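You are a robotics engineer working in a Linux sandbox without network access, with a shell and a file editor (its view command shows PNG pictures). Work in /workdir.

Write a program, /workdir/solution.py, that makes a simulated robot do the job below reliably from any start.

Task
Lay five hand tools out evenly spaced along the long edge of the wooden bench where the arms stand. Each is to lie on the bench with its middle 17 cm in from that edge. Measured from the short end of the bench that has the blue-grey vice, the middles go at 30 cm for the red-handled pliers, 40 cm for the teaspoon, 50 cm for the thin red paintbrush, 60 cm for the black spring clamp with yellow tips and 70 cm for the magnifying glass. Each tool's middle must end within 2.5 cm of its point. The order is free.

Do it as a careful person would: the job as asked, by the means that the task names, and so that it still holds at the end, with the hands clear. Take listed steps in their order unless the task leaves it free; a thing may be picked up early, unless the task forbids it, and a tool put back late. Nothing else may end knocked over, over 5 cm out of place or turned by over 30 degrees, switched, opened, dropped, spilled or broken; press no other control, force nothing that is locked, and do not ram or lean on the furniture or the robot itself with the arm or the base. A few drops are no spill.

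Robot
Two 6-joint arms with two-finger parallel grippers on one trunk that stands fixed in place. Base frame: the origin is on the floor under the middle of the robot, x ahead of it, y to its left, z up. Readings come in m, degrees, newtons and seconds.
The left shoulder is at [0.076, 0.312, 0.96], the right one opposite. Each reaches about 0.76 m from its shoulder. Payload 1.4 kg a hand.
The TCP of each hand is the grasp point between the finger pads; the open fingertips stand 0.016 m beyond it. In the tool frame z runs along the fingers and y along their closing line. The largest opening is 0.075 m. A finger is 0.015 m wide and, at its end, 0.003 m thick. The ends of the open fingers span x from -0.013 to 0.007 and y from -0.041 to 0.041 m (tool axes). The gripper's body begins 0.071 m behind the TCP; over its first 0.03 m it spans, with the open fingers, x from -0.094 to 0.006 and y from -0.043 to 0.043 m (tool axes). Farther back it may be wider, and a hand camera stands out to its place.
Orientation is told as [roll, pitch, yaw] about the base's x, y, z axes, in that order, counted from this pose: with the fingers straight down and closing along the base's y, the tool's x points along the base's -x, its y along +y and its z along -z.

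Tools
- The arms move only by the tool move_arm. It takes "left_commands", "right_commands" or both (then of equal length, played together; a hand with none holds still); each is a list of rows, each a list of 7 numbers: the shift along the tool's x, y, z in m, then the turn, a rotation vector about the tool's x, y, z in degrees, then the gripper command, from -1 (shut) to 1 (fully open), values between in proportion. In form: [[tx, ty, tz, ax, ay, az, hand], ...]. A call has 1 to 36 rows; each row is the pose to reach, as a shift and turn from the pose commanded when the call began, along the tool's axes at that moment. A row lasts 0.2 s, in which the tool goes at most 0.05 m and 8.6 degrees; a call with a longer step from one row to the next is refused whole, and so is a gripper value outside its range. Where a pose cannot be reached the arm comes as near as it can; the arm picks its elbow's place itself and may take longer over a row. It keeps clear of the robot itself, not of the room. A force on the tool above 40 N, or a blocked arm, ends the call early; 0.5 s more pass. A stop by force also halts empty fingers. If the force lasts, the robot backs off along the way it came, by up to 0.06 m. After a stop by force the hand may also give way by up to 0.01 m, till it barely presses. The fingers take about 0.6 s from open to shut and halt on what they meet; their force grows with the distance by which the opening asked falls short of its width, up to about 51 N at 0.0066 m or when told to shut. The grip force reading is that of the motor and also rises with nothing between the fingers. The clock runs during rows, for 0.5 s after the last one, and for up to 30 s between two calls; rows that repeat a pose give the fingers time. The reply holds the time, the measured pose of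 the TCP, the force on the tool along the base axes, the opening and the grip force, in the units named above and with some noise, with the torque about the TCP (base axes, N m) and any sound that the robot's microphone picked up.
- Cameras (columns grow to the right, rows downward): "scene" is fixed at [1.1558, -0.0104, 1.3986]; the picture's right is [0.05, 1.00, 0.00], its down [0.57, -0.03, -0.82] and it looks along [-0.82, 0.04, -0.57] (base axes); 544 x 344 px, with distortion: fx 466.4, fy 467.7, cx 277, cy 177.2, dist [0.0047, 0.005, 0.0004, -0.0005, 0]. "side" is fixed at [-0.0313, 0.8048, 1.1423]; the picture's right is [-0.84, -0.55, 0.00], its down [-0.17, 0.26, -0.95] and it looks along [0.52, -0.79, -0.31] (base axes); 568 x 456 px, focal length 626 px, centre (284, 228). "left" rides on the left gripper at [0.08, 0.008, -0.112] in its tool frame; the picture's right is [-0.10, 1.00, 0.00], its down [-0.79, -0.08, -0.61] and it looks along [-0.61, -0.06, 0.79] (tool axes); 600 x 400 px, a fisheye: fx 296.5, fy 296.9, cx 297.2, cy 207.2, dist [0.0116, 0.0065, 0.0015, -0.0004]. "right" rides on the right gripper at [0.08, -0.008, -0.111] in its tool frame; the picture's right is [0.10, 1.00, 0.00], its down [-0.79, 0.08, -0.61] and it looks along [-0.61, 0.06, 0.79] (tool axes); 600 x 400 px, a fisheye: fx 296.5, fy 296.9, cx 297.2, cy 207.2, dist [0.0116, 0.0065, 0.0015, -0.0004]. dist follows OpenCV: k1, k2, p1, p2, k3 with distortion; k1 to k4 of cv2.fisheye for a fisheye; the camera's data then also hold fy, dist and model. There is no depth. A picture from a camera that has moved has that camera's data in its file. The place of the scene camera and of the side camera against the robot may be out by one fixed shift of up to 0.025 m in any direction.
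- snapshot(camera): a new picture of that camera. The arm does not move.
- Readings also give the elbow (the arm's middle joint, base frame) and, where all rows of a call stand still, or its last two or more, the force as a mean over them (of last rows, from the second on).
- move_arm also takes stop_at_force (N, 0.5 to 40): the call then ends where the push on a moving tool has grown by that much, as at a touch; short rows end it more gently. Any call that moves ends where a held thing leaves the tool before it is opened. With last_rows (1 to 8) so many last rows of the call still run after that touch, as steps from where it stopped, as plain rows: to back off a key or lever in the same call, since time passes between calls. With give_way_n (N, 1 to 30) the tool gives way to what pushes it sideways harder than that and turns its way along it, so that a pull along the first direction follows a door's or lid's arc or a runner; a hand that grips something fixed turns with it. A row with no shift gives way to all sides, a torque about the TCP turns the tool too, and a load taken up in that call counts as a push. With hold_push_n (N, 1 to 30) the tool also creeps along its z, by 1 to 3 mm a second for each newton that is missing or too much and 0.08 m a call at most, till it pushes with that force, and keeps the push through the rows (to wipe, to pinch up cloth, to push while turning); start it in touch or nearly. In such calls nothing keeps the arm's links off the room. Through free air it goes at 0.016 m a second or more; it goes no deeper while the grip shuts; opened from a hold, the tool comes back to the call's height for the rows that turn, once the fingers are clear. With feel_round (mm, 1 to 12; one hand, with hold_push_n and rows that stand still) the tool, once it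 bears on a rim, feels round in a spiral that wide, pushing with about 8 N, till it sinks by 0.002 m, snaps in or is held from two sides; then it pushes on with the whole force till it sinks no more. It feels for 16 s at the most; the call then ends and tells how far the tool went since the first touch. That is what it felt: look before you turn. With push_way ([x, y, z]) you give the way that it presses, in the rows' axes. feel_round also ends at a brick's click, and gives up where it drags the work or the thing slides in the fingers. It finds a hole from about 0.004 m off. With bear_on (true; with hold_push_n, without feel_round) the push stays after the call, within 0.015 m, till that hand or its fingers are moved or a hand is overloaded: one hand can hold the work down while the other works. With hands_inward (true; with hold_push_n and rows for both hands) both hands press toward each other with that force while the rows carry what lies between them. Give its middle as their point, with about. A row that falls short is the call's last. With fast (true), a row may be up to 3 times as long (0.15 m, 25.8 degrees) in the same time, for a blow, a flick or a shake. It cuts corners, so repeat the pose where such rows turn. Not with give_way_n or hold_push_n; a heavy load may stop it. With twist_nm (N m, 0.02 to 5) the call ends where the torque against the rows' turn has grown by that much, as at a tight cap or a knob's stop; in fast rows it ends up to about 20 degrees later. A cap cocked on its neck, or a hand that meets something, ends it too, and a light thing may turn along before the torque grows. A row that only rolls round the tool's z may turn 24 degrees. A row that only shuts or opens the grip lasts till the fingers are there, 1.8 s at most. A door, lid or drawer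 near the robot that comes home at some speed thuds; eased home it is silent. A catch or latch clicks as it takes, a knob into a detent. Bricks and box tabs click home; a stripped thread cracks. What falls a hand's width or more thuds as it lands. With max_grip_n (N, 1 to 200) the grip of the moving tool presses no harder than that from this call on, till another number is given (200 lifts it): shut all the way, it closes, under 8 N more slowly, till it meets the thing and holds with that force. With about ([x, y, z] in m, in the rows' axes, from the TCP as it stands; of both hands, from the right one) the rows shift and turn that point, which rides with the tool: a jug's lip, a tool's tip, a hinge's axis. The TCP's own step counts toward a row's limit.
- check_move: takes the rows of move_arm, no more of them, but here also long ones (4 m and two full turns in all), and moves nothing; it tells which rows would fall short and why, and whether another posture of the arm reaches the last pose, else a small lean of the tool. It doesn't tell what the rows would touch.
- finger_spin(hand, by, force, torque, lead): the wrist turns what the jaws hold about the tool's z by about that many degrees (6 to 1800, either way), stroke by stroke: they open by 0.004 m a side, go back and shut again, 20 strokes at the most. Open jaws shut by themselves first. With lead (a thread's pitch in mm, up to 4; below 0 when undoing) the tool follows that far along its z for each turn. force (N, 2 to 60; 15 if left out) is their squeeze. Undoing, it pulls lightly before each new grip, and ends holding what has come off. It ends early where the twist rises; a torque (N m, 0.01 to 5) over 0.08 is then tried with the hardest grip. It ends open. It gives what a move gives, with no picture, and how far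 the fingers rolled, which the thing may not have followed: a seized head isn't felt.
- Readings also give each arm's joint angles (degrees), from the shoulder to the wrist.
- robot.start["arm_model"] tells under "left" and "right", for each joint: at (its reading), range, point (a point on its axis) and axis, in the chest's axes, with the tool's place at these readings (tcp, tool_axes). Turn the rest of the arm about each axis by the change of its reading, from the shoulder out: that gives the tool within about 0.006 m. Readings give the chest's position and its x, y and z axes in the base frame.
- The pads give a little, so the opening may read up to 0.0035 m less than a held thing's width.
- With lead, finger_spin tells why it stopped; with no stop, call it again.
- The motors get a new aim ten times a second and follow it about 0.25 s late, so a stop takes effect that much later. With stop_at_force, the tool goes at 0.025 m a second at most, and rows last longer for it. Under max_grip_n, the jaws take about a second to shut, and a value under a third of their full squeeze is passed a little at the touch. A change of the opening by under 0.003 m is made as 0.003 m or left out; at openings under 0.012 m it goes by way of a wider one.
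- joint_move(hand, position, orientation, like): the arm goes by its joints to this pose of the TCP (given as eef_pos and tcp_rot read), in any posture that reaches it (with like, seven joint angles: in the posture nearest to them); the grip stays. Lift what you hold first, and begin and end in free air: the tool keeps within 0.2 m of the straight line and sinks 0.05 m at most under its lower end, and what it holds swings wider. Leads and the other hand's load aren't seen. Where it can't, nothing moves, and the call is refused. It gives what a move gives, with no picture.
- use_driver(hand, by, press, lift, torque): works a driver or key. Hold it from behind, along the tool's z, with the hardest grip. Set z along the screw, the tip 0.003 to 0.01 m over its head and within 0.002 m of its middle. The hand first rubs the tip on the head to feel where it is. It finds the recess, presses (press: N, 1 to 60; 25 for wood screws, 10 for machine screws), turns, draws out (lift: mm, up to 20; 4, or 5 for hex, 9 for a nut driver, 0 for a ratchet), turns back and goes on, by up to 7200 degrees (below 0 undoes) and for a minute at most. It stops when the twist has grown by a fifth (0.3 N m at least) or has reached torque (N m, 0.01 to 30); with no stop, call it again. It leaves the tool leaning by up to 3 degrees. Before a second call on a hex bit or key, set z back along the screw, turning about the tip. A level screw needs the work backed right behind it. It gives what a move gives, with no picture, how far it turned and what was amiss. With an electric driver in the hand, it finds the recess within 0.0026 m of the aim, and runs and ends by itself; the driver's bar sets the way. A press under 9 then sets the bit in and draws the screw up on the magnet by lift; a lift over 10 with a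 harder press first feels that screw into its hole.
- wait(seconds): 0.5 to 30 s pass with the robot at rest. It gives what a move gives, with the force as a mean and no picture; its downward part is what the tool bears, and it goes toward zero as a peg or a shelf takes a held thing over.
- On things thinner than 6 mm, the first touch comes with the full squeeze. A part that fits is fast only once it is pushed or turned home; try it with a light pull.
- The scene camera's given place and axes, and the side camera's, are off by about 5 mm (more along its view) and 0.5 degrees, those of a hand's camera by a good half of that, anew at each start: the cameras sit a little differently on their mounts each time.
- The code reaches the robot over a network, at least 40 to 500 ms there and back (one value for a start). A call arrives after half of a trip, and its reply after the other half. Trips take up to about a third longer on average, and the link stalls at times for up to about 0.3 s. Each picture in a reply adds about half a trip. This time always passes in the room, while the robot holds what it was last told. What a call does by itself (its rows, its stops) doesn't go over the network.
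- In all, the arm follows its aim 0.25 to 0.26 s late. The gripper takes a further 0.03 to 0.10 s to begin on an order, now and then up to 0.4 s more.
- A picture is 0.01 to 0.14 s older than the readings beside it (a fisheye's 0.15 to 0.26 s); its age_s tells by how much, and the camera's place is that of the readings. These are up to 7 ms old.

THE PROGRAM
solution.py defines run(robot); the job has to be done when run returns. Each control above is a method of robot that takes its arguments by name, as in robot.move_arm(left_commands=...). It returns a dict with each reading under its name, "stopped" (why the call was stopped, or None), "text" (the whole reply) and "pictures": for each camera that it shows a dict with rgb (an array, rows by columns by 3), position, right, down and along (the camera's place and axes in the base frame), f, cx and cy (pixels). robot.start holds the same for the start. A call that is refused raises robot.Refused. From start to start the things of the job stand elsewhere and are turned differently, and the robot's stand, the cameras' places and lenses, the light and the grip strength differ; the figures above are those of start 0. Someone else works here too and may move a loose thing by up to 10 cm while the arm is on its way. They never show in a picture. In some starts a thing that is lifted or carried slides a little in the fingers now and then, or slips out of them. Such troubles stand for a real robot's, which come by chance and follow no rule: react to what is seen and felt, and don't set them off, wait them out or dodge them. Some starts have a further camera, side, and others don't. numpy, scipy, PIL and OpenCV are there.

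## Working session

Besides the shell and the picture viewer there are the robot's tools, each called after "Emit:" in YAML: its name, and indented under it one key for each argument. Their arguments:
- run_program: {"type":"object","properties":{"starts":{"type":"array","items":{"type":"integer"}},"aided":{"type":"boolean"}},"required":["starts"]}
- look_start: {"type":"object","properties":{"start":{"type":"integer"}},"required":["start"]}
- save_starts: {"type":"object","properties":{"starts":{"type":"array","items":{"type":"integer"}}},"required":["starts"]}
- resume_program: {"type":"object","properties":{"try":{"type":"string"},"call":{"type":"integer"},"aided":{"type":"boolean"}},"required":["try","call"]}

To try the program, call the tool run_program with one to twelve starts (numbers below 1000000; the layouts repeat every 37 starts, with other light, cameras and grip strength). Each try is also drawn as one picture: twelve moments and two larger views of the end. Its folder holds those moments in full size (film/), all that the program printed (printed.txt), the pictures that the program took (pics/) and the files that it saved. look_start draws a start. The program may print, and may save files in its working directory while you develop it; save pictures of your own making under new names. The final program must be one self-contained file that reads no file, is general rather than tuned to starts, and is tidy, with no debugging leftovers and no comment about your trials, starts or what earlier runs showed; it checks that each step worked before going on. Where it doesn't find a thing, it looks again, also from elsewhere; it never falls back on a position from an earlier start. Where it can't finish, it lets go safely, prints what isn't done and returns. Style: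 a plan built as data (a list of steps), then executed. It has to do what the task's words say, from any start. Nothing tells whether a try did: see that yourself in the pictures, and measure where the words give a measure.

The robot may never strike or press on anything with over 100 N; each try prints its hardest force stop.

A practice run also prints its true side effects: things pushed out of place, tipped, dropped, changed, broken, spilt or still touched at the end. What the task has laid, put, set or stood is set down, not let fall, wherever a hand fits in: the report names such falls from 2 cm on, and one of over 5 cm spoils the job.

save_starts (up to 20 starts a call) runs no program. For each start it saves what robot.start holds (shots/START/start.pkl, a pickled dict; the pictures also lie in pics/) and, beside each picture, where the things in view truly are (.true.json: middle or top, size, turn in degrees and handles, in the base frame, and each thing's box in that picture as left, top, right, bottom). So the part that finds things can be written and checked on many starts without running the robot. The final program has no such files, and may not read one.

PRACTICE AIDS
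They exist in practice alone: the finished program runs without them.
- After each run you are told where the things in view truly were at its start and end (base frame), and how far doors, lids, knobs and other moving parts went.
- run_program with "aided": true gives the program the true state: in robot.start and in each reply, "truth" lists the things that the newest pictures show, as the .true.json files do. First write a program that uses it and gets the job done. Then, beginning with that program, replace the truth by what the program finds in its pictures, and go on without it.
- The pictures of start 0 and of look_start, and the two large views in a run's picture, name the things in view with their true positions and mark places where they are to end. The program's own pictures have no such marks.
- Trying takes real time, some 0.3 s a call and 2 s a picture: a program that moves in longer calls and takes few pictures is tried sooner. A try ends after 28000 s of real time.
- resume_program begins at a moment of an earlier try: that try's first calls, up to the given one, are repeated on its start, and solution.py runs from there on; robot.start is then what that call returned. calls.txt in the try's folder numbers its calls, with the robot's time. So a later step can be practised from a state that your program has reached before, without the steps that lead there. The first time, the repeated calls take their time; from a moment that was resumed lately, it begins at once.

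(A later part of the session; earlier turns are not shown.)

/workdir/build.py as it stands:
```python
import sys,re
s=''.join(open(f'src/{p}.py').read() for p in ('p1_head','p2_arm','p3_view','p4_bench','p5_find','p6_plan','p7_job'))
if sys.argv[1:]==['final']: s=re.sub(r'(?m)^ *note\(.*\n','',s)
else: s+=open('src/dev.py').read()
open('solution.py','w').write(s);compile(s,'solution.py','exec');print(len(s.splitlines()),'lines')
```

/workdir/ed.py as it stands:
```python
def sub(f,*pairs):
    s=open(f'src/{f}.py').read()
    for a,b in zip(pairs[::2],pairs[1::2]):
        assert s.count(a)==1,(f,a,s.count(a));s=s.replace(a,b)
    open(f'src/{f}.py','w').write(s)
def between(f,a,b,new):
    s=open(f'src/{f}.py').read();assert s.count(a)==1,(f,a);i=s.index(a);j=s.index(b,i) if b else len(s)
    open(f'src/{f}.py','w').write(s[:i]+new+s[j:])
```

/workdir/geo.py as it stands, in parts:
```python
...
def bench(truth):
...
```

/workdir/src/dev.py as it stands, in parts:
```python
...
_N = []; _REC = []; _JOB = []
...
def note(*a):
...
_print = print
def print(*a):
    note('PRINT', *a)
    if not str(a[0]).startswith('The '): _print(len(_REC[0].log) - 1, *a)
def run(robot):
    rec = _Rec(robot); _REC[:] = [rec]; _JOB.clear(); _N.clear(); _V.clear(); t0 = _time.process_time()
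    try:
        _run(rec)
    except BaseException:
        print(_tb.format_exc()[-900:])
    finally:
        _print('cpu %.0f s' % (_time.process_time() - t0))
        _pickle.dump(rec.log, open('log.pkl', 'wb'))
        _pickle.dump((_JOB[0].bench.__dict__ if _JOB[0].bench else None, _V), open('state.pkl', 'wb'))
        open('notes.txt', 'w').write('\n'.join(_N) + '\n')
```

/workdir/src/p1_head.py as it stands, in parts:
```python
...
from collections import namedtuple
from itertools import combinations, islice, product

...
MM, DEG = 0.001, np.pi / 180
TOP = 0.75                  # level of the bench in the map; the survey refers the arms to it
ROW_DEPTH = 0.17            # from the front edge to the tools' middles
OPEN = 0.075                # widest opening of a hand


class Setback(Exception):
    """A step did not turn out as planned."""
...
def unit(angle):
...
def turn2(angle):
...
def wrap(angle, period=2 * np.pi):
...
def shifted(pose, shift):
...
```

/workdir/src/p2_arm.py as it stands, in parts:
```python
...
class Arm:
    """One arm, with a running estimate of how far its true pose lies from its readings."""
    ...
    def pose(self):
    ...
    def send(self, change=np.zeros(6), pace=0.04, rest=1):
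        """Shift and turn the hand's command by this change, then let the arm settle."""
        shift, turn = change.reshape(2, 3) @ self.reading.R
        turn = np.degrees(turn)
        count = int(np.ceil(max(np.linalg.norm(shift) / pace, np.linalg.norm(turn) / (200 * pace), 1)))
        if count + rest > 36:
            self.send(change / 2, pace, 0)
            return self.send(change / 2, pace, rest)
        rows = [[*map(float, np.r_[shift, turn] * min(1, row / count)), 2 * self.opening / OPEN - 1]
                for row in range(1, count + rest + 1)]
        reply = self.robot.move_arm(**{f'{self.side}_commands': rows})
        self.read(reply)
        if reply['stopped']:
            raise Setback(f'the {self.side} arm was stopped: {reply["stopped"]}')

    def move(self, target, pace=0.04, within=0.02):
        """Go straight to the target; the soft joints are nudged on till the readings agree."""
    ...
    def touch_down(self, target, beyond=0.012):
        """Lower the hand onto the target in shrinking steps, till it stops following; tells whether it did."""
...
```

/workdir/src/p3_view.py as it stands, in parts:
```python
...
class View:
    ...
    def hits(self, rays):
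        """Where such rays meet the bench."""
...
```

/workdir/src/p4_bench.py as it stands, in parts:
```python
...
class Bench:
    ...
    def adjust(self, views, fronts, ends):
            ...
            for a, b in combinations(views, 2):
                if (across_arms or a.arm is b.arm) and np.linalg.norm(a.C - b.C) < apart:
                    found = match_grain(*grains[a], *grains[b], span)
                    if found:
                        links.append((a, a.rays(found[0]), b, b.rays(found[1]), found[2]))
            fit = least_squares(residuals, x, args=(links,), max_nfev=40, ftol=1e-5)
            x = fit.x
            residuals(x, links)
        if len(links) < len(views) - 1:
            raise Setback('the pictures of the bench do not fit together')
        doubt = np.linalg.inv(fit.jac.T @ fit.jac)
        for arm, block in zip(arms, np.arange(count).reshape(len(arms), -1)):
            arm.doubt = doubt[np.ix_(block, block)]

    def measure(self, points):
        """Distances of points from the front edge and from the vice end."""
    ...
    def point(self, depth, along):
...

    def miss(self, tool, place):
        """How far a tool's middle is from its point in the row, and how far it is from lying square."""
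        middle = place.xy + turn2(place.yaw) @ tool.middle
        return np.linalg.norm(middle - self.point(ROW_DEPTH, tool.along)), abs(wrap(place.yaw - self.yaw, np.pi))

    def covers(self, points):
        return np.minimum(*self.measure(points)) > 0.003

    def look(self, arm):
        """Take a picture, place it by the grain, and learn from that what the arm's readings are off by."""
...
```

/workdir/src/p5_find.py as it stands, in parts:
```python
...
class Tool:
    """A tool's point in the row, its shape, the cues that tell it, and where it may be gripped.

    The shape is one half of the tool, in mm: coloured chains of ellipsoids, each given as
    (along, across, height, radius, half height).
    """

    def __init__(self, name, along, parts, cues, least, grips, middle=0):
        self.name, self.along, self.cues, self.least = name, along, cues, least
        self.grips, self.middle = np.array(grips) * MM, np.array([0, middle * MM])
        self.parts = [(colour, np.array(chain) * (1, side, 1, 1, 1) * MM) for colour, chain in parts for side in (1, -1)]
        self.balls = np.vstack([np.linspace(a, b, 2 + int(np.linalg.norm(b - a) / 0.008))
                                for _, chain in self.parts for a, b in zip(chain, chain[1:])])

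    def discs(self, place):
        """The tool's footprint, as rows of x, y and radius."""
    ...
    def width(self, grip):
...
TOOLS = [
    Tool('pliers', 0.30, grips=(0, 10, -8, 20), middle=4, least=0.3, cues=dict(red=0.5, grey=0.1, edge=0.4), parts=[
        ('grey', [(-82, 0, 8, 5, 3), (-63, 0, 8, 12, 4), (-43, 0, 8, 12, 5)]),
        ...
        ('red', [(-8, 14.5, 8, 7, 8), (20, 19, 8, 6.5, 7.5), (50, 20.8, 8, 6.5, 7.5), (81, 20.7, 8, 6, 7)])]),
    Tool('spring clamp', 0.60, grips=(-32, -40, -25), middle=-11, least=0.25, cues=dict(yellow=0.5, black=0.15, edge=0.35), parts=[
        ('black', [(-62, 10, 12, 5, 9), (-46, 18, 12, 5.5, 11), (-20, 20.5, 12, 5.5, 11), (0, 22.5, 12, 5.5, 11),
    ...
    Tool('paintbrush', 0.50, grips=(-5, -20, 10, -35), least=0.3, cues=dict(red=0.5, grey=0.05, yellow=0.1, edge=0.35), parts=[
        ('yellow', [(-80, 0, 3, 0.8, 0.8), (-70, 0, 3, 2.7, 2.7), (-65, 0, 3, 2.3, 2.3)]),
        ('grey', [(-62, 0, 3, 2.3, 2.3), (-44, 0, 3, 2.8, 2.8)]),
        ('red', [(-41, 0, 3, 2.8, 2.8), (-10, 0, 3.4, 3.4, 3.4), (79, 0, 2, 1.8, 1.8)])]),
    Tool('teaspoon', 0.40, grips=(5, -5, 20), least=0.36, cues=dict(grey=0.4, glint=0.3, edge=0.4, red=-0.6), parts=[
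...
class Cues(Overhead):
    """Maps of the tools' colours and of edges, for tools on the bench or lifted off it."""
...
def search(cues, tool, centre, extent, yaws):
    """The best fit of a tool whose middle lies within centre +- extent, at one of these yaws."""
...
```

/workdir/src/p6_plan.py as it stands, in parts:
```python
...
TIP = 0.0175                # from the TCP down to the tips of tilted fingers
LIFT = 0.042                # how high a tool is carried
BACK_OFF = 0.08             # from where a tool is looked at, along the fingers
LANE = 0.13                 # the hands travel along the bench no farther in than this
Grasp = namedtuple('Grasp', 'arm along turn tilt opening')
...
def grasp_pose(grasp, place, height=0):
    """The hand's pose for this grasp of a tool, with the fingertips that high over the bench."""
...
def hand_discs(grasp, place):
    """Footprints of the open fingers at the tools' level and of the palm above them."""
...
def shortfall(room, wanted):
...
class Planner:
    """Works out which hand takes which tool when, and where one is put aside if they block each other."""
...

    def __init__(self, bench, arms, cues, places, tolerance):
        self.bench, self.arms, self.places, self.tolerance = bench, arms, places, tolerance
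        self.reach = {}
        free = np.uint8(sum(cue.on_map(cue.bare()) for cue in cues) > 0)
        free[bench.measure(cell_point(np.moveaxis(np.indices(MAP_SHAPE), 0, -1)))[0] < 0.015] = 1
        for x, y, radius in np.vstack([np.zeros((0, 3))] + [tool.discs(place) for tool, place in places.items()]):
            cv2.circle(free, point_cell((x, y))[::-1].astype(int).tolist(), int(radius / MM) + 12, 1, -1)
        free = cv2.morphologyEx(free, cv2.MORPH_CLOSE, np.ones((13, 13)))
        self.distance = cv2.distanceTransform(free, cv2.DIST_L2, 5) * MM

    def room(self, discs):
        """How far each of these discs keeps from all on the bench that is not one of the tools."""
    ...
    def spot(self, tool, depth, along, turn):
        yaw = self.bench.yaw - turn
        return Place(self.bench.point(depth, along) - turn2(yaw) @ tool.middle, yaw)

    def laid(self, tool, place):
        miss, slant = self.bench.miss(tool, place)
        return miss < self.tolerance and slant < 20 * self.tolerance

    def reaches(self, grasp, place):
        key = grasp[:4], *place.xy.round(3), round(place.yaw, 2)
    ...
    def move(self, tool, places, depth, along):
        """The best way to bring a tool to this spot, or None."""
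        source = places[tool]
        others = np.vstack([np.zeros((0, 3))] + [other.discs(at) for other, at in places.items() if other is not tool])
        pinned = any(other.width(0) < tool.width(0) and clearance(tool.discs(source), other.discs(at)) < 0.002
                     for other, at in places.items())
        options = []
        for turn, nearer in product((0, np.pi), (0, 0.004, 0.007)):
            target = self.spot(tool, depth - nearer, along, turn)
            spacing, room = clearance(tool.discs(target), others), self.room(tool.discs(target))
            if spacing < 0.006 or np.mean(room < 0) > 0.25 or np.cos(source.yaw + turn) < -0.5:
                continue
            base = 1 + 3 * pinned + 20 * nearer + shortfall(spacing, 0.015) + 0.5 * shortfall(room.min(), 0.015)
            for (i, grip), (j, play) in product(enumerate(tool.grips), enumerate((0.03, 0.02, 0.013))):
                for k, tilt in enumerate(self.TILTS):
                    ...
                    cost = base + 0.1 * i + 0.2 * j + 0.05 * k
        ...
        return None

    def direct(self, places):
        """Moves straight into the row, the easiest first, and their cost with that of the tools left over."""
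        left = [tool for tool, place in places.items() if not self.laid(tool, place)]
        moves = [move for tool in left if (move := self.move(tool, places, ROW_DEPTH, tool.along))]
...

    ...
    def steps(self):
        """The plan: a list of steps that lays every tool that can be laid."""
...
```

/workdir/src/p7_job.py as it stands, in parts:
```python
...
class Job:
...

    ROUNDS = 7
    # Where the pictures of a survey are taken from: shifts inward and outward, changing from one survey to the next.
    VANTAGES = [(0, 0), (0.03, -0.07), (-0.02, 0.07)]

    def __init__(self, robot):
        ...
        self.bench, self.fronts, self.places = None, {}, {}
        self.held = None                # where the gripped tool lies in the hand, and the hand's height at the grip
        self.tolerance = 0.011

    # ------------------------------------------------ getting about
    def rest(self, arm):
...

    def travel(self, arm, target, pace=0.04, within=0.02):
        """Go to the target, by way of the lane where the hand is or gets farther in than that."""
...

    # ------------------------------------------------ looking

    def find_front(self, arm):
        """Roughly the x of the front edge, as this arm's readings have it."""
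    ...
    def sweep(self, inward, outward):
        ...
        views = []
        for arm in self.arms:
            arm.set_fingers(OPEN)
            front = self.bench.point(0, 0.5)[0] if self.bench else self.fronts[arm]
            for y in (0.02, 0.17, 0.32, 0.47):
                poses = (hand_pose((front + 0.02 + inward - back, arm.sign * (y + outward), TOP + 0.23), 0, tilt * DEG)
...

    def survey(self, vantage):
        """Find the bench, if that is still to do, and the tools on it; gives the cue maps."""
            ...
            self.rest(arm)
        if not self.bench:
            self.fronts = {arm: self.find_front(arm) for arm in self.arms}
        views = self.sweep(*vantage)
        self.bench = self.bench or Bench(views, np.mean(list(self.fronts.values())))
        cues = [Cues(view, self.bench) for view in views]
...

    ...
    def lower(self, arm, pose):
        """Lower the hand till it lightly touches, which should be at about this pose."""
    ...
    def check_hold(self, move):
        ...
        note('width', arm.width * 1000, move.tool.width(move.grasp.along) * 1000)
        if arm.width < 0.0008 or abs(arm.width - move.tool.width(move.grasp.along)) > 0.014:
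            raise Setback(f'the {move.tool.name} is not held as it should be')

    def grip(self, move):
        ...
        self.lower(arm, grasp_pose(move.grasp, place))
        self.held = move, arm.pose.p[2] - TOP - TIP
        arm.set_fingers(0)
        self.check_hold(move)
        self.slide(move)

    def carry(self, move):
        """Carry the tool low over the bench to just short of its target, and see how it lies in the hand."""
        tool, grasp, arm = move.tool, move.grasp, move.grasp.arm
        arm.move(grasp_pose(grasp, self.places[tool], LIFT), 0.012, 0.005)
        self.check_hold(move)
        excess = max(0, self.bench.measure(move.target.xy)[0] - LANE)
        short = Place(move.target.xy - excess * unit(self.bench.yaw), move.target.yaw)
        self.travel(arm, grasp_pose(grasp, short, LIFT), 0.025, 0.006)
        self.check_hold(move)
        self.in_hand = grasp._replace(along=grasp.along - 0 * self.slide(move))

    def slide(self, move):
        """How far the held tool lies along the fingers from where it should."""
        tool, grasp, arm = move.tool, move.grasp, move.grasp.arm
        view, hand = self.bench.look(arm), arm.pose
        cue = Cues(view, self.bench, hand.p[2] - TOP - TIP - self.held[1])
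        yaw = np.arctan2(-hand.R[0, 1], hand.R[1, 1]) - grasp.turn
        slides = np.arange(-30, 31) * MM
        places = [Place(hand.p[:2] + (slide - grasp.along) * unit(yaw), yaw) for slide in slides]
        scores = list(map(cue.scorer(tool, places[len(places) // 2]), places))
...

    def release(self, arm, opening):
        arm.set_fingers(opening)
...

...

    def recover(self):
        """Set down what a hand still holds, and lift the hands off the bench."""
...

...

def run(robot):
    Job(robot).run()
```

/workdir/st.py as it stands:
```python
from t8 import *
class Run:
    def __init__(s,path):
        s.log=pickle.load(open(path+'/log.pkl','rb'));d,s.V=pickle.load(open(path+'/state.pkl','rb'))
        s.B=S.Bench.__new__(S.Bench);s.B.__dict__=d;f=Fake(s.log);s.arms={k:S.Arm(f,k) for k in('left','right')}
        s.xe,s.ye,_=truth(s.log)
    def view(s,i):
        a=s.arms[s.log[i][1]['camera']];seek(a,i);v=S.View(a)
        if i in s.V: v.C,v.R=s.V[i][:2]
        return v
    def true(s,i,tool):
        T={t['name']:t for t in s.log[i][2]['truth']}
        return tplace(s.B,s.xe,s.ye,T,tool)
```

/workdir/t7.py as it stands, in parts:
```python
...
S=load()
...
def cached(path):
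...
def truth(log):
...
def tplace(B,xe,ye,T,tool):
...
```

```bash
cd /workdir && cat t10.py t7.py st.py; ls runs; grep -h PRINT runs/005*/notes.txt | cut -c1-150
```

```text
from t8 import *
ims=[]
def desc(B,m): return '%s %s a%.0f t%.0f o%.0f ->%s c%.1f'%(m.tool.name[:4],m.grasp.arm.side[0],m.grasp.along*1000,m.grasp.tilt/S.DEG,m.grasp.opening*1000,np.array(B.measure(m.target.xy))*100,m.cost)
for s in sys.argv[1:]:
    log,arms,V,B=cached(f'runs/004_start{s}');xe,ye,T=truth(log)
    cues=[S.Cues(v,B) for v in V];places={t:tplace(B,xe,ye,T,t) for t in S.TOOLS}
    t0=time.time();P=S.Planner(B,list(arms.values()),cues,places,0.011);st=P.steps()
    print(s,'%.1fs'%(time.time()-t0),' | '.join(desc(B,x.move) for x in st[::5]),flush=True)
    w=[c.on_map(c.sharpness) for c in cues];im=np.dstack([sum(c.on_map(c.rgb[...,k])*a for c,a in zip(cues,w))/(sum(w)+1e-9) for k in(2,1,0)]).astype(np.uint8)
    im[P.distance==0]=im[P.distance==0]//2+np.uint8([0,0,90])
    for t in S.TOOLS:
        for x,y,r in t.discs(P.spot(t,0.17,t.along,0)): cv2.circle(im,S.point_cell((x,y))[::-1].astype(int).tolist(),int(r*1000),(0,200,0),1)
    i=int(S.point_cell(B.corner)[0]);ims.append(im[i-20:i+380,350:1560])
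montage(ims,'v/a.png',2,0.6)
from rp import *
from montage import montage
import cv2,time
S=load()
TN={'pliers':'pliers','teaspoon':'teaspoon','paintbrush':'paintbrush','spring clamp':'clamp','magnifying glass':'magnifier'}
def cached(path):
    log,arms,V,fr=survey(S,path)
    fn=path+'/ba.pkl'
    if os.path.exists(fn):
        B=S.Bench.__new__(S.Bench);B.__dict__,P,A=pickle.load(open(fn,'rb'))
        for v,(C,R) in zip(V,P): v.C,v.R=C,R
        for k in arms: arms[k].bias,arms[k].doubt=A[k]
    else:
        B=S.Bench(V,fr);pickle.dump((B.__dict__,[(v.C,v.R) for v in V],{k:(a.bias,a.doubt) for k,a in arms.items()}),open(fn,'wb'))
    return log,arms,V,B
def truth(log):
    T={}
    for n,k,r in log:
        for t in r.get('truth') or []: T.setdefault(t['name'],t)
    return tbench(list(T.values()))
def tplace(B,xe,ye,T,tool):
    p=true_pose(T,TN[tool.name]);return S.Place(B.point(p[0]-xe,ye-p[1]),p[2]+B.yaw)
def err(a,b): return np.r_[(a.xy-b.xy)@S.turn2(b.yaw)*1000,S.wrap(a.yaw-b.yaw)/S.DEG]
if __name__=='__main__':
  for s in sys.argv[1:]:
    log,arms,V,B=cached(s if '/' in s else f'runs/004_start{s}');xe,ye,T=truth(log)
    t0=time.time();cues=[S.Cues(v,B) for v in V];txt=''
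    for tool in S.TOOLS:
        args=(cues,tool,(B.corner[0]+0.15,0),(0.15,0.6),np.arange(0,360,6)*S.DEG)
        f=S.search(*args)
        for c in cues: c.wipe(tool,f.place)
        g=S.search(*args)
        txt+=' | %s %.2f/%.2f %s'%(tool.name[:4],f.score,g.score,err(f.place,tplace(B,xe,ye,T,tool)))
    print(s,txt,'%.0fs'%(time.time()-t0),flush=True)
from t8 import *
class Run:
        s.log=pickle.load(open(path+'/log.pkl','rb'));d,s.V=pickle.load(open(path+'/state.pkl','rb'))
        s.B=S.Bench.__new__(S.Bench);s.B.__dict__=d;f=Fake(s.log);s.arms={k:S.Arm(f,k) for k in('left','right')}
        s.xe,s.ye,_=truth(s.log)
    def view(s,i):
        a=s.arms[s.log[i][1]['camera']];seek(a,i);v=S.View(a)
        if i in s.V: v.C,v.R=s.V[i][:2]
        return v
    def true(s,i,tool):
        T={t['name']:t for t in s.log[i][2]['truth']}
        return tplace(s.B,s.xe,s.ye,T,tool)
002_start0
003_start0
003_start1
003_start3
003_start5
003_start8
003_start9
004_start0
004_start1
004_start14
004_start16
004_start2
004_start3
004_start4
004_start5
004_start6
004_start7
004_start8
004_start9
005_start0
006_start0
006_start1
006_start14
006_start8
 37 PRINT Looking again: the left hand does not meet the bench where it should.
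 68 PRINT Looking again: the left hand does not meet the bench where it should.
100 PRINT Looking again: the left hand does not meet the bench where it should.
132 PRINT Looking again: the left hand does not meet the bench where it should.
166 PRINT Looking again: the left hand does not meet the bench where it should.
197 PRINT Looking again: the left hand does not meet the bench where it should.
243 PRINT Looking again: the left hand does not meet the bench where it should.
313 PRINT Looking again: the right hand does not meet the bench where it should.
352 PRINT Looking again: the right arm was stopped: stopped in row 4 (right hand): the held thing left the tool; the commanded pose is now the measure
387 PRINT Looking again: the right hand does not meet the bench where it should.
417 PRINT Looking again: the right hand does not meet the bench where it should.
482 PRINT Looking again: the right hand does not meet the bench where it should.
540 PRINT Looking again: the spring clamp is not where it was.
597 PRINT Looking again: the magnifying glass is not where it was.
597 PRINT The pliers lies 6 mm from its point.
597 PRINT The spring clamp lies 4 mm from its point.
597 PRINT The magnifying glass lies 7 mm from its point.
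597 PRINT The paintbrush lies 7 mm from its point.
597 PRINT The teaspoon lies 3 mm from its point.
```

```bash
cd /workdir && cat > t14.py <<'E'
from t8 import *
for s in sys.argv[1:]:
    log,arms,V,B=cached(f'runs/004_start{s}');xe,ye,T=truth(log)
    cues=[S.Cues(v,B) for v in V];places={t:tplace(B,xe,ye,T,t) for t in S.TOOLS}
    P=S.Planner(B,list(arms.values()),cues,places,0.011);txt=''
    for t in S.TOOLS:
        tg=P.spot(t,0.17,t.along,0);g=S.Grasp(None,t.grips[0],0,28*S.DEG,min(S.OPEN,t.width(t.grips[0])+.03))
        f,p=S.hand_discs(g,tg)
        txt+=' | %s %3.0f f%3.0f p%3.0f'%(t.name[:4],P.room(t.discs(tg)).min()*1000,P.room(f).min()*1000,P.room(p).min()*1000)
    print(s,txt,flush=True)
E
python t14.py 0 1 2 3 4 5 6 7 8 9 14 16; python t10.py 0 1 2 3 4 5 | cut -c1-50
```

```text
0  | plie   3 f 78 p 32 | spri  15 f115 p 74 | magn   5 f 74 p 34 | pain  16 f 92 p 48 | teas  58 f 91 p 47
1  | plie  -4 f 76 p 31 | spri   6 f101 p 64 | magn  -4 f 55 p 15 | pain   6 f 86 p 42 | teas  58 f 79 p 35
2  | plie   9 f 88 p 48 | spri  14 f116 p 74 | magn  -0 f 82 p 40 | pain  15 f 90 p 49 | teas  58 f 90 p 46
3  | plie  -5 f 76 p 32 | spri  10 f111 p 68 | magn   2 f 78 p 37 | pain   2 f 79 p 37 | teas  58 f 80 p 36
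4  | plie  16 f 93 p 55 | spri  19 f121 p 80 | magn   4 f 85 p 44 | pain  21 f 95 p 54 | teas  59 f 97 p 52
5  | plie  13 f 93 p 52 | spri  12 f114 p 74 | magn  -2 f 77 p 36 | pain  15 f 89 p 48 | teas  58 f 94 p 50
6  | plie  12 f 91 p 50 | spri  18 f120 p 79 | magn   2 f 82 p 42 | pain  19 f 93 p 53 | teas  57 f 91 p 48
7  | plie  11 f 92 p 49 | spri  19 f121 p 80 | magn   3 f 83 p 42 | pain  16 f 94 p 52 | teas  57 f 95 p 50
8  | plie  14 f 90 p 52 | spri  16 f118 p 77 | magn   1 f 82 p 41 | pain  15 f 92 p 51 | teas  58 f 95 p 50
9  | plie  -5 f 75 p 30 | spri   3 f105 p 65 | magn   3 f 81 p 39 | pain   1 f 79 p 38 | teas  58 f 93 p 50
14  | plie   2 f 84 p 42 | spri  12 f113 p 73 | magn  -1 f 74 p 33 | pain   8 f 87 p 44 | teas  58 f 90 p 46
16  | plie  -1 f 78 p 37 | spri  15 f116 p 74 | magn   2 f 82 p 42 | pain  16 f 90 p 48 | teas  56 f 80 p 36
0 1.3s teas l a5 t28 o36 ->[17.0 40.0] c1.0 | pain
1 0.8s plie l a0 t28 o75 ->[16.3 30.4] c1.6 | teas
2 0.9s plie l a0 t28 o75 ->[16.6 30.4] c1.1 | teas
3 1.2s pain l a-5 t28 o37 ->[16.3 50.0] c1.4 | spr
4 0.9s plie l a0 t28 o75 ->[17.0 30.4] c1.0 | teas
5 0.9s plie l a0 t28 o75 ->[17.0 30.4] c1.1 | teas
```

View /workdir/v/a.png

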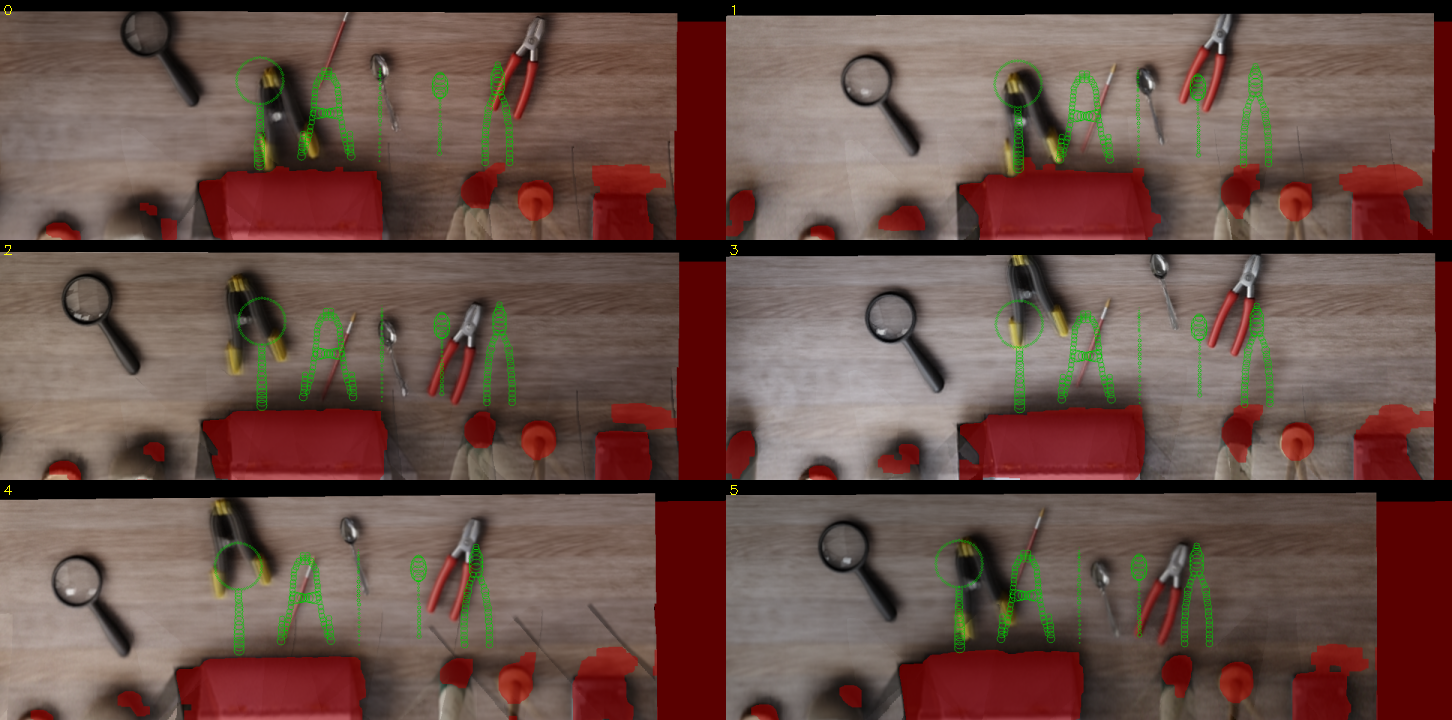

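```bash
cd /workdir && cat > e1.py <<'E'
from ed import *
sub('p1_head',"OPEN = 0.075 ","TOLERANCE = 0.017           # the task's 25 mm, less what the measuring may be off by\nOPEN = 0.075 ")
sub('p2_arm',"""        reply = self.robot.move_arm(**{f'{self.side}_commands': rows})
""","""        try:
            reply = self.robot.move_arm(**{f'{self.side}_commands': rows})
        except self.robot.Refused as refusal:
            raise Setback(f'a move of the {self.side} arm was refused: {refusal}') from refusal
""")
between('p4_bench',"    def miss(","    def covers",'''    def miss(self, tool, place):
        """How far a tool's middle is from its point in the row, at the worst."""
        middles = place.xy + np.outer((0, 1), turn2(place.yaw) @ tool.half_middle)
        return np.linalg.norm(middles - self.point(ROW_DEPTH, tool.along), axis=1).max()

    def laid(self, tool, place):
        return self.miss(tool, place) < TOLERANCE and abs(wrap(place.yaw - self.yaw, np.pi)) < 12 * DEG

''')
sub('p4_bench',"""        if len(links) < len(views) - 1:
""","""        off_edge = [np.median(np.abs(self.measure(view.hits(rays))[0])) for view, rays in fronts if len(rays)]
        note('edge', np.array(off_edge) * 1000, len(links))
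        if len(links) < len(views) - 1 or np.median(off_edge) > 0.003:
""")
sub('p5_find',"""    (along, across, height, radius, half height).
""","""    (along, across, height, radius, half height). The middle of a hinged tool can be read as that
    of the whole or as that of one half, which lies half_middle across from it; both are to be in place.
""","grips, middle=0):","grips, half_middle=0):",
"self.grips, self.middle = np.array(grips) * MM, np.array([0, middle * MM])","self.grips, self.half_middle = np.array(grips) * MM, np.array([0, half_middle * MM])",
"middle=4,","half_middle=8,","middle=-11,","half_middle=-21,")
sub('p6_plan',"LIFT = 0.042","LIFT = 0.038","cues, places, tolerance):","cues, places):",
"self.bench, self.arms, self.places, self.tolerance = bench, arms, places, tolerance","self.bench, self.arms, self.places = bench, arms, places",
"@ tool.middle, yaw)","@ tool.half_middle / 2, yaw)",
"""    def laid(self, tool, place):
        miss, slant = self.bench.miss(tool, place)
        return miss < self.tolerance and slant < 20 * self.tolerance

""","","not self.laid(","not self.bench.laid(",
"(0, 0.004, 0.007)","(0, 0.005)","base = 1 + 3 * pinned + 20 * nearer + shortfall(spacing, 0.015) + 0.5 * shortfall(room.min(), 0.015)",
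"base = 1 + 3 * pinned + 20 * nearer + shortfall(spacing, 0.015) + 0.3 * shortfall(room.min(), 0.008)")
sub('p7_job',"    ROUNDS = 7\n","    ROUNDS = 30\n",
"""        self.held = None                # where the gripped tool lies in the hand, and the hand's height at the grip
        self.tolerance = 0.011
""","""        self.held = None                # the move whose tool is in the hand
        self.grip_height = 0            # of the fingertips, when they took it
""",
"""        if not self.bench:
            self.fronts = {arm: self.find_front(arm) for arm in self.arms}
""","""            if not self.bench:
                arm.bias = np.zeros(Arm.TERMS)
                self.fronts[arm] = self.find_front(arm)
""",
"self.held = move, arm.pose.p[2] - TOP - TIP","self.held, self.grip_height = move, arm.pose.p[2] - TOP - TIP",
"""        self.check_hold(move)
        self.slide(move)
""","        self.check_hold(move)\n")
between('p7_job',"    def carry(","    def release(",'''    def carry(self, move):
        self.bring(move, move.target)

    def bring(self, move, place):
        """Lift the held tool, and take it low over the bench to just above this place."""
        arm = move.grasp.arm
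        arm.move(shifted(arm.pose, (0, 0, TOP + TIP + LIFT - arm.pose.p[2])), 0.012, 0.005)
        self.check_hold(move)
        self.travel(arm, grasp_pose(move.grasp, place, LIFT), 0.02, 0.004)
        self.check_hold(move)

    def lay(self, move):
        arm = move.grasp.arm
        self.lower(arm, grasp_pose(move.grasp, move.target, self.grip_height))
        self.check_hold(move)
        self.release(arm, move.grasp.opening)
        self.places[move.tool] = move.target

''')
between('p7_job',"    def recover(","def run(robot)",'''    def put_back(self, move):
        """Set a held tool down where it was taken from, or failing that where it is."""
        arm = move.grasp.arm
        with suppress(Setback):
            self.check_hold(move)
            self.bring(move, self.places[move.tool])
        if arm.width > EMPTY:
            with suppress(Setback):
                arm.touch_down(shifted(arm.pose, (0, 0, TOP + TIP - arm.pose.p[2])))

    def clear_hands(self):
        """Let go safely of what is held, and take both hands away from the bench."""
        if self.held:
            arm = self.held.grasp.arm
            if arm.width > EMPTY and arm.pose.p[2] > TOP + TIP + 0.009:
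                self.put_back(self.held)
            self.release(arm, max(self.held.grasp.opening, arm.width + 0.015))
        for arm in self.arms:
            if arm.pose.p[2] < TOP + 0.07:
                arm.move(shifted(arm.pose, (0, 0, TOP + 0.08 - arm.pose.p[2])), 0.015)
            self.rest(arm)

    def undone(self):
        """What is still to do, as far as is known."""
        return [f'the {tool.name} ' + ('is not in its place' if tool in self.places else 'was not found')
                for tool in TOOLS if tool not in self.places or not self.bench.laid(tool, self.places[tool])]

    def run(self):
        idle = 0                        # surveys in a row that led to no step
        for vantage in islice(cycle(self.VANTAGES), self.ROUNDS):
            try:
                self.clear_hands()
                cues = self.survey(vantage)
                if not self.undone():
                    print('Done: all five tools lie in the row.')
                    return
                look_again = len(self.places) < len(TOOLS) and idle == 0
                plan = [] if look_again else Planner(self.bench, self.arms, cues, self.places).steps()
                note('plan', plan)
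                idle = 0 if plan else idle + 1
                if idle > len(self.VANTAGES):
                    break
                for step in plan:
                    getattr(self, step.action)(step.move)
            except Setback as setback:
                print(f'Looking again: {setback}.')
        with suppress(Setback):
            self.clear_hands()
        print('Not done: ' + (', '.join(self.undone()) or 'the last check of the row') + '.')


''')
sub('p7_job',"arm.width < 0.0008","arm.width < EMPTY","""        for arm in self.arms:
            self.rest(arm)
            if not self.bench:
""","""        for arm in self.arms:
            if not self.bench:
""")
sub('p1_head',"from itertools import combinations, islice, product","from contextlib import suppress\nfrom itertools import combinations, cycle, islice, product",
"# widest opening of a hand\n","# widest opening of a hand\nEMPTY = 0.0008              # shut fingers that read less than this hold nothing\n")
sub('dev',"    if not str(a[0]).startswith('The '): _print(len(_REC[0].log) - 1, *a)","    _print(len(_REC[0].log) - 1, str(a[0]).replace('Looking again: ', '').replace('; the commanded pose is now the measured one', ''))",
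"        _print('cpu %.0f s' % (_time.process_time() - t0))","        if _JOB[0].bench: _N.append(' '.join('%.0f mm from' % (_JOB[0].bench.miss(t, p) / MM) for t, p in _JOB[0].places.items()) + ' cpu %.0f s' % (_time.process_time() - t0))")
E
python e1.py && python build.py && cat > t15.py <<'E'
from st import *
import re
tool=[t for t in S.TOOLS if t.name=='paintbrush'][0]
import copy
def mk(b,e):
    return S.Tool('paintbrush',0.5,grips=(0,),least=.3,cues=tool.cues,parts=[('yellow', [(-80, 0, 3, 0.8, 0.8), (-70, 0, 3, 2.7, 2.7), (-65+(b+41)/2, 0, 3, 2.3, 2.3)]),('grey', [(-62+(b+41)/2, 0, 3, 2.3, 2.3), (b-3, 0, 3, 2.8, 2.8)]),('red', [(b, 0, 3, 2.8, 2.8), (-10, 0, 3.4, 3.4, 3.4), (e, 0, 2, 1.8, 1.8)])])
TT=[mk(-41,79),mk(-38,79),mk(-36,79),mk(-38,82)]
for s in (0,1,8,14):
    R=Run(f'runs/006_start{s}');print([t['size'] for t in R.log[0][2]['truth'] if 'flux' in t['name']])
    for i in [int(l.split()[0]) for l in open(f'runs/006_start{s}/notes.txt') if 'sight paintb' in l and 'HELD' not in l][:3]:
        c=S.Cues(R.view(i),R.B);tp=R.true(i,tool)
        print(s,i,*['%.2f %s'%(f.score,err(f.place,tp)) for f in [S.search([c],t,tp.xy,(.03,.03),tp.yaw+np.arange(-8,9,4)*S.DEG) for t in TT]])
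E
python t15.py
```

```text
1101 lines
[[0.162, 0.007, 0.007]]
0 152 0.54 [-0.2  1.4  0.0] 0.53 [-0.2  1.4  0.0] 0.53 [1.3 1.9 0.0] 0.52 [-0.2  1.4  0.0]
0 154 0.55 [-0.2  1.4  0.0] 0.55 [1.3 1.9 0.0] 0.55 [1.3 1.9 0.0] 0.58 [-4.7  1.6  0.2]
0 182 0.72 [ 4.0  0.8 -0.2] 0.73 [ 2.0  0.8 -0.2] 0.73 [1.0 0.5 0.0] 0.71 [ 3.0  0.8 -0.2]
[[0.162, 0.007, 0.007]]
1 94 0.55 [5.6 2.0 0.0] 0.55 [-0.7  1.9  0.0] 0.56 [-0.7  1.9  0.0] 0.54 [-0.7  1.9  0.0]
1 96 0.57 [5.6 2.0 0.0] 0.62 [-0.7  1.9  0.0] 0.63 [-0.7  1.9  0.0] 0.61 [-0.7  1.9  0.0]
1 126 0.72 [5.0 1.0 0.0] 0.72 [3.0 1.0 0.0] 0.72 [1.0 1.0 0.0] 0.71 [3.0 1.0 0.0]
[[0.162, 0.007, 0.007]]
8 63 0.65 [4.3 1.3 0.0] 0.65 [4.3 1.3 0.0] 0.65 [1.3 1.3 0.0] 0.64 [4.3 1.3 0.0]
8 65 0.65 [ 4.8  1.6 -0.2] 0.65 [ 2.3  1.6 -0.2] 0.65 [1.3 1.3 0.0] 0.64 [ 2.3  1.6 -0.2]
8 95 0.74 [5.0 0.9 0.0] 0.74 [3.5 1.0 0.0] 0.74 [1.5 1.0 0.0] 0.73 [3.5 0.9 0.0]
[[0.162, 0.007, 0.007]]
14 28 0.68 [4.8 0.0 0.0] 0.67 [ 1.5 -0.0  0.0] 0.67 [ 1.5 -0.0  0.0] 0.66 [ 1.5 -0.0  0.0]
14 30 0.66 [7.8 0.0 0.0] 0.69 [4.8 0.0 0.0] 0.64 [ 8.0 -0.0  0.0] 0.68 [4.8 0.0 0.0]
14 58 0.75 [ 4.5 -0.0  0.0] 0.75 [ 2.5 -0.0  0.0] 0.76 [0.5 0.0 0.0] 0.74 [ 2.5 -0.0  0.0]
```

```bash
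cd /workdir && cat > e1.py <<'E'
from ed import *
sub('p5_find',"(-65, 0, 3, 2.3, 2.3)","(-62, 0, 3, 2.3, 2.3)","(-62, 0, 3, 2.3, 2.3), (-44, 0, 3, 2.8, 2.8)","(-60, 0, 3, 2.3, 2.3), (-39, 0, 3, 2.8, 2.8)","(-41, 0, 3, 2.8, 2.8)","(-36, 0, 3, 2.8, 2.8)")
between('p7_job',"    def travel(","    # ------------------------------------------------ looking",'''    def travel(self, arm, target, pace=0.04, within=0.02, lane=LANE):
        """Go to the target, by way of the lane where the hand is or gets farther in than that."""
        for pose in (arm.pose, target) if self.bench else ():
            excess = self.bench.measure(pose.p[:2])[0] - lane
            if excess > 0.015 and np.linalg.norm(target.p - arm.pose.p) > 0.03:
                arm.move(shifted(pose, np.r_[-excess * unit(self.bench.yaw), 0]), pace, 2 * within)
        arm.move(target, pace, within)

''')
sub('p7_job',"""        arm = move.grasp.arm
        arm.move(shifted(arm.pose, (0, 0, TOP + TIP + LIFT""","""        grasp, arm = move.grasp, move.grasp.arm
        arm.move(shifted(arm.pose, (0, 0, TOP + TIP + LIFT""",
"grasp_pose(move.grasp, place, LIFT), 0.02, 0.004)","grasp_pose(grasp, place, LIFT), 0.02, 0.004, LANE + grasp.along * np.cos(grasp.turn))")
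E
python e1.py && python build.py
```

```text
1101 lines
```

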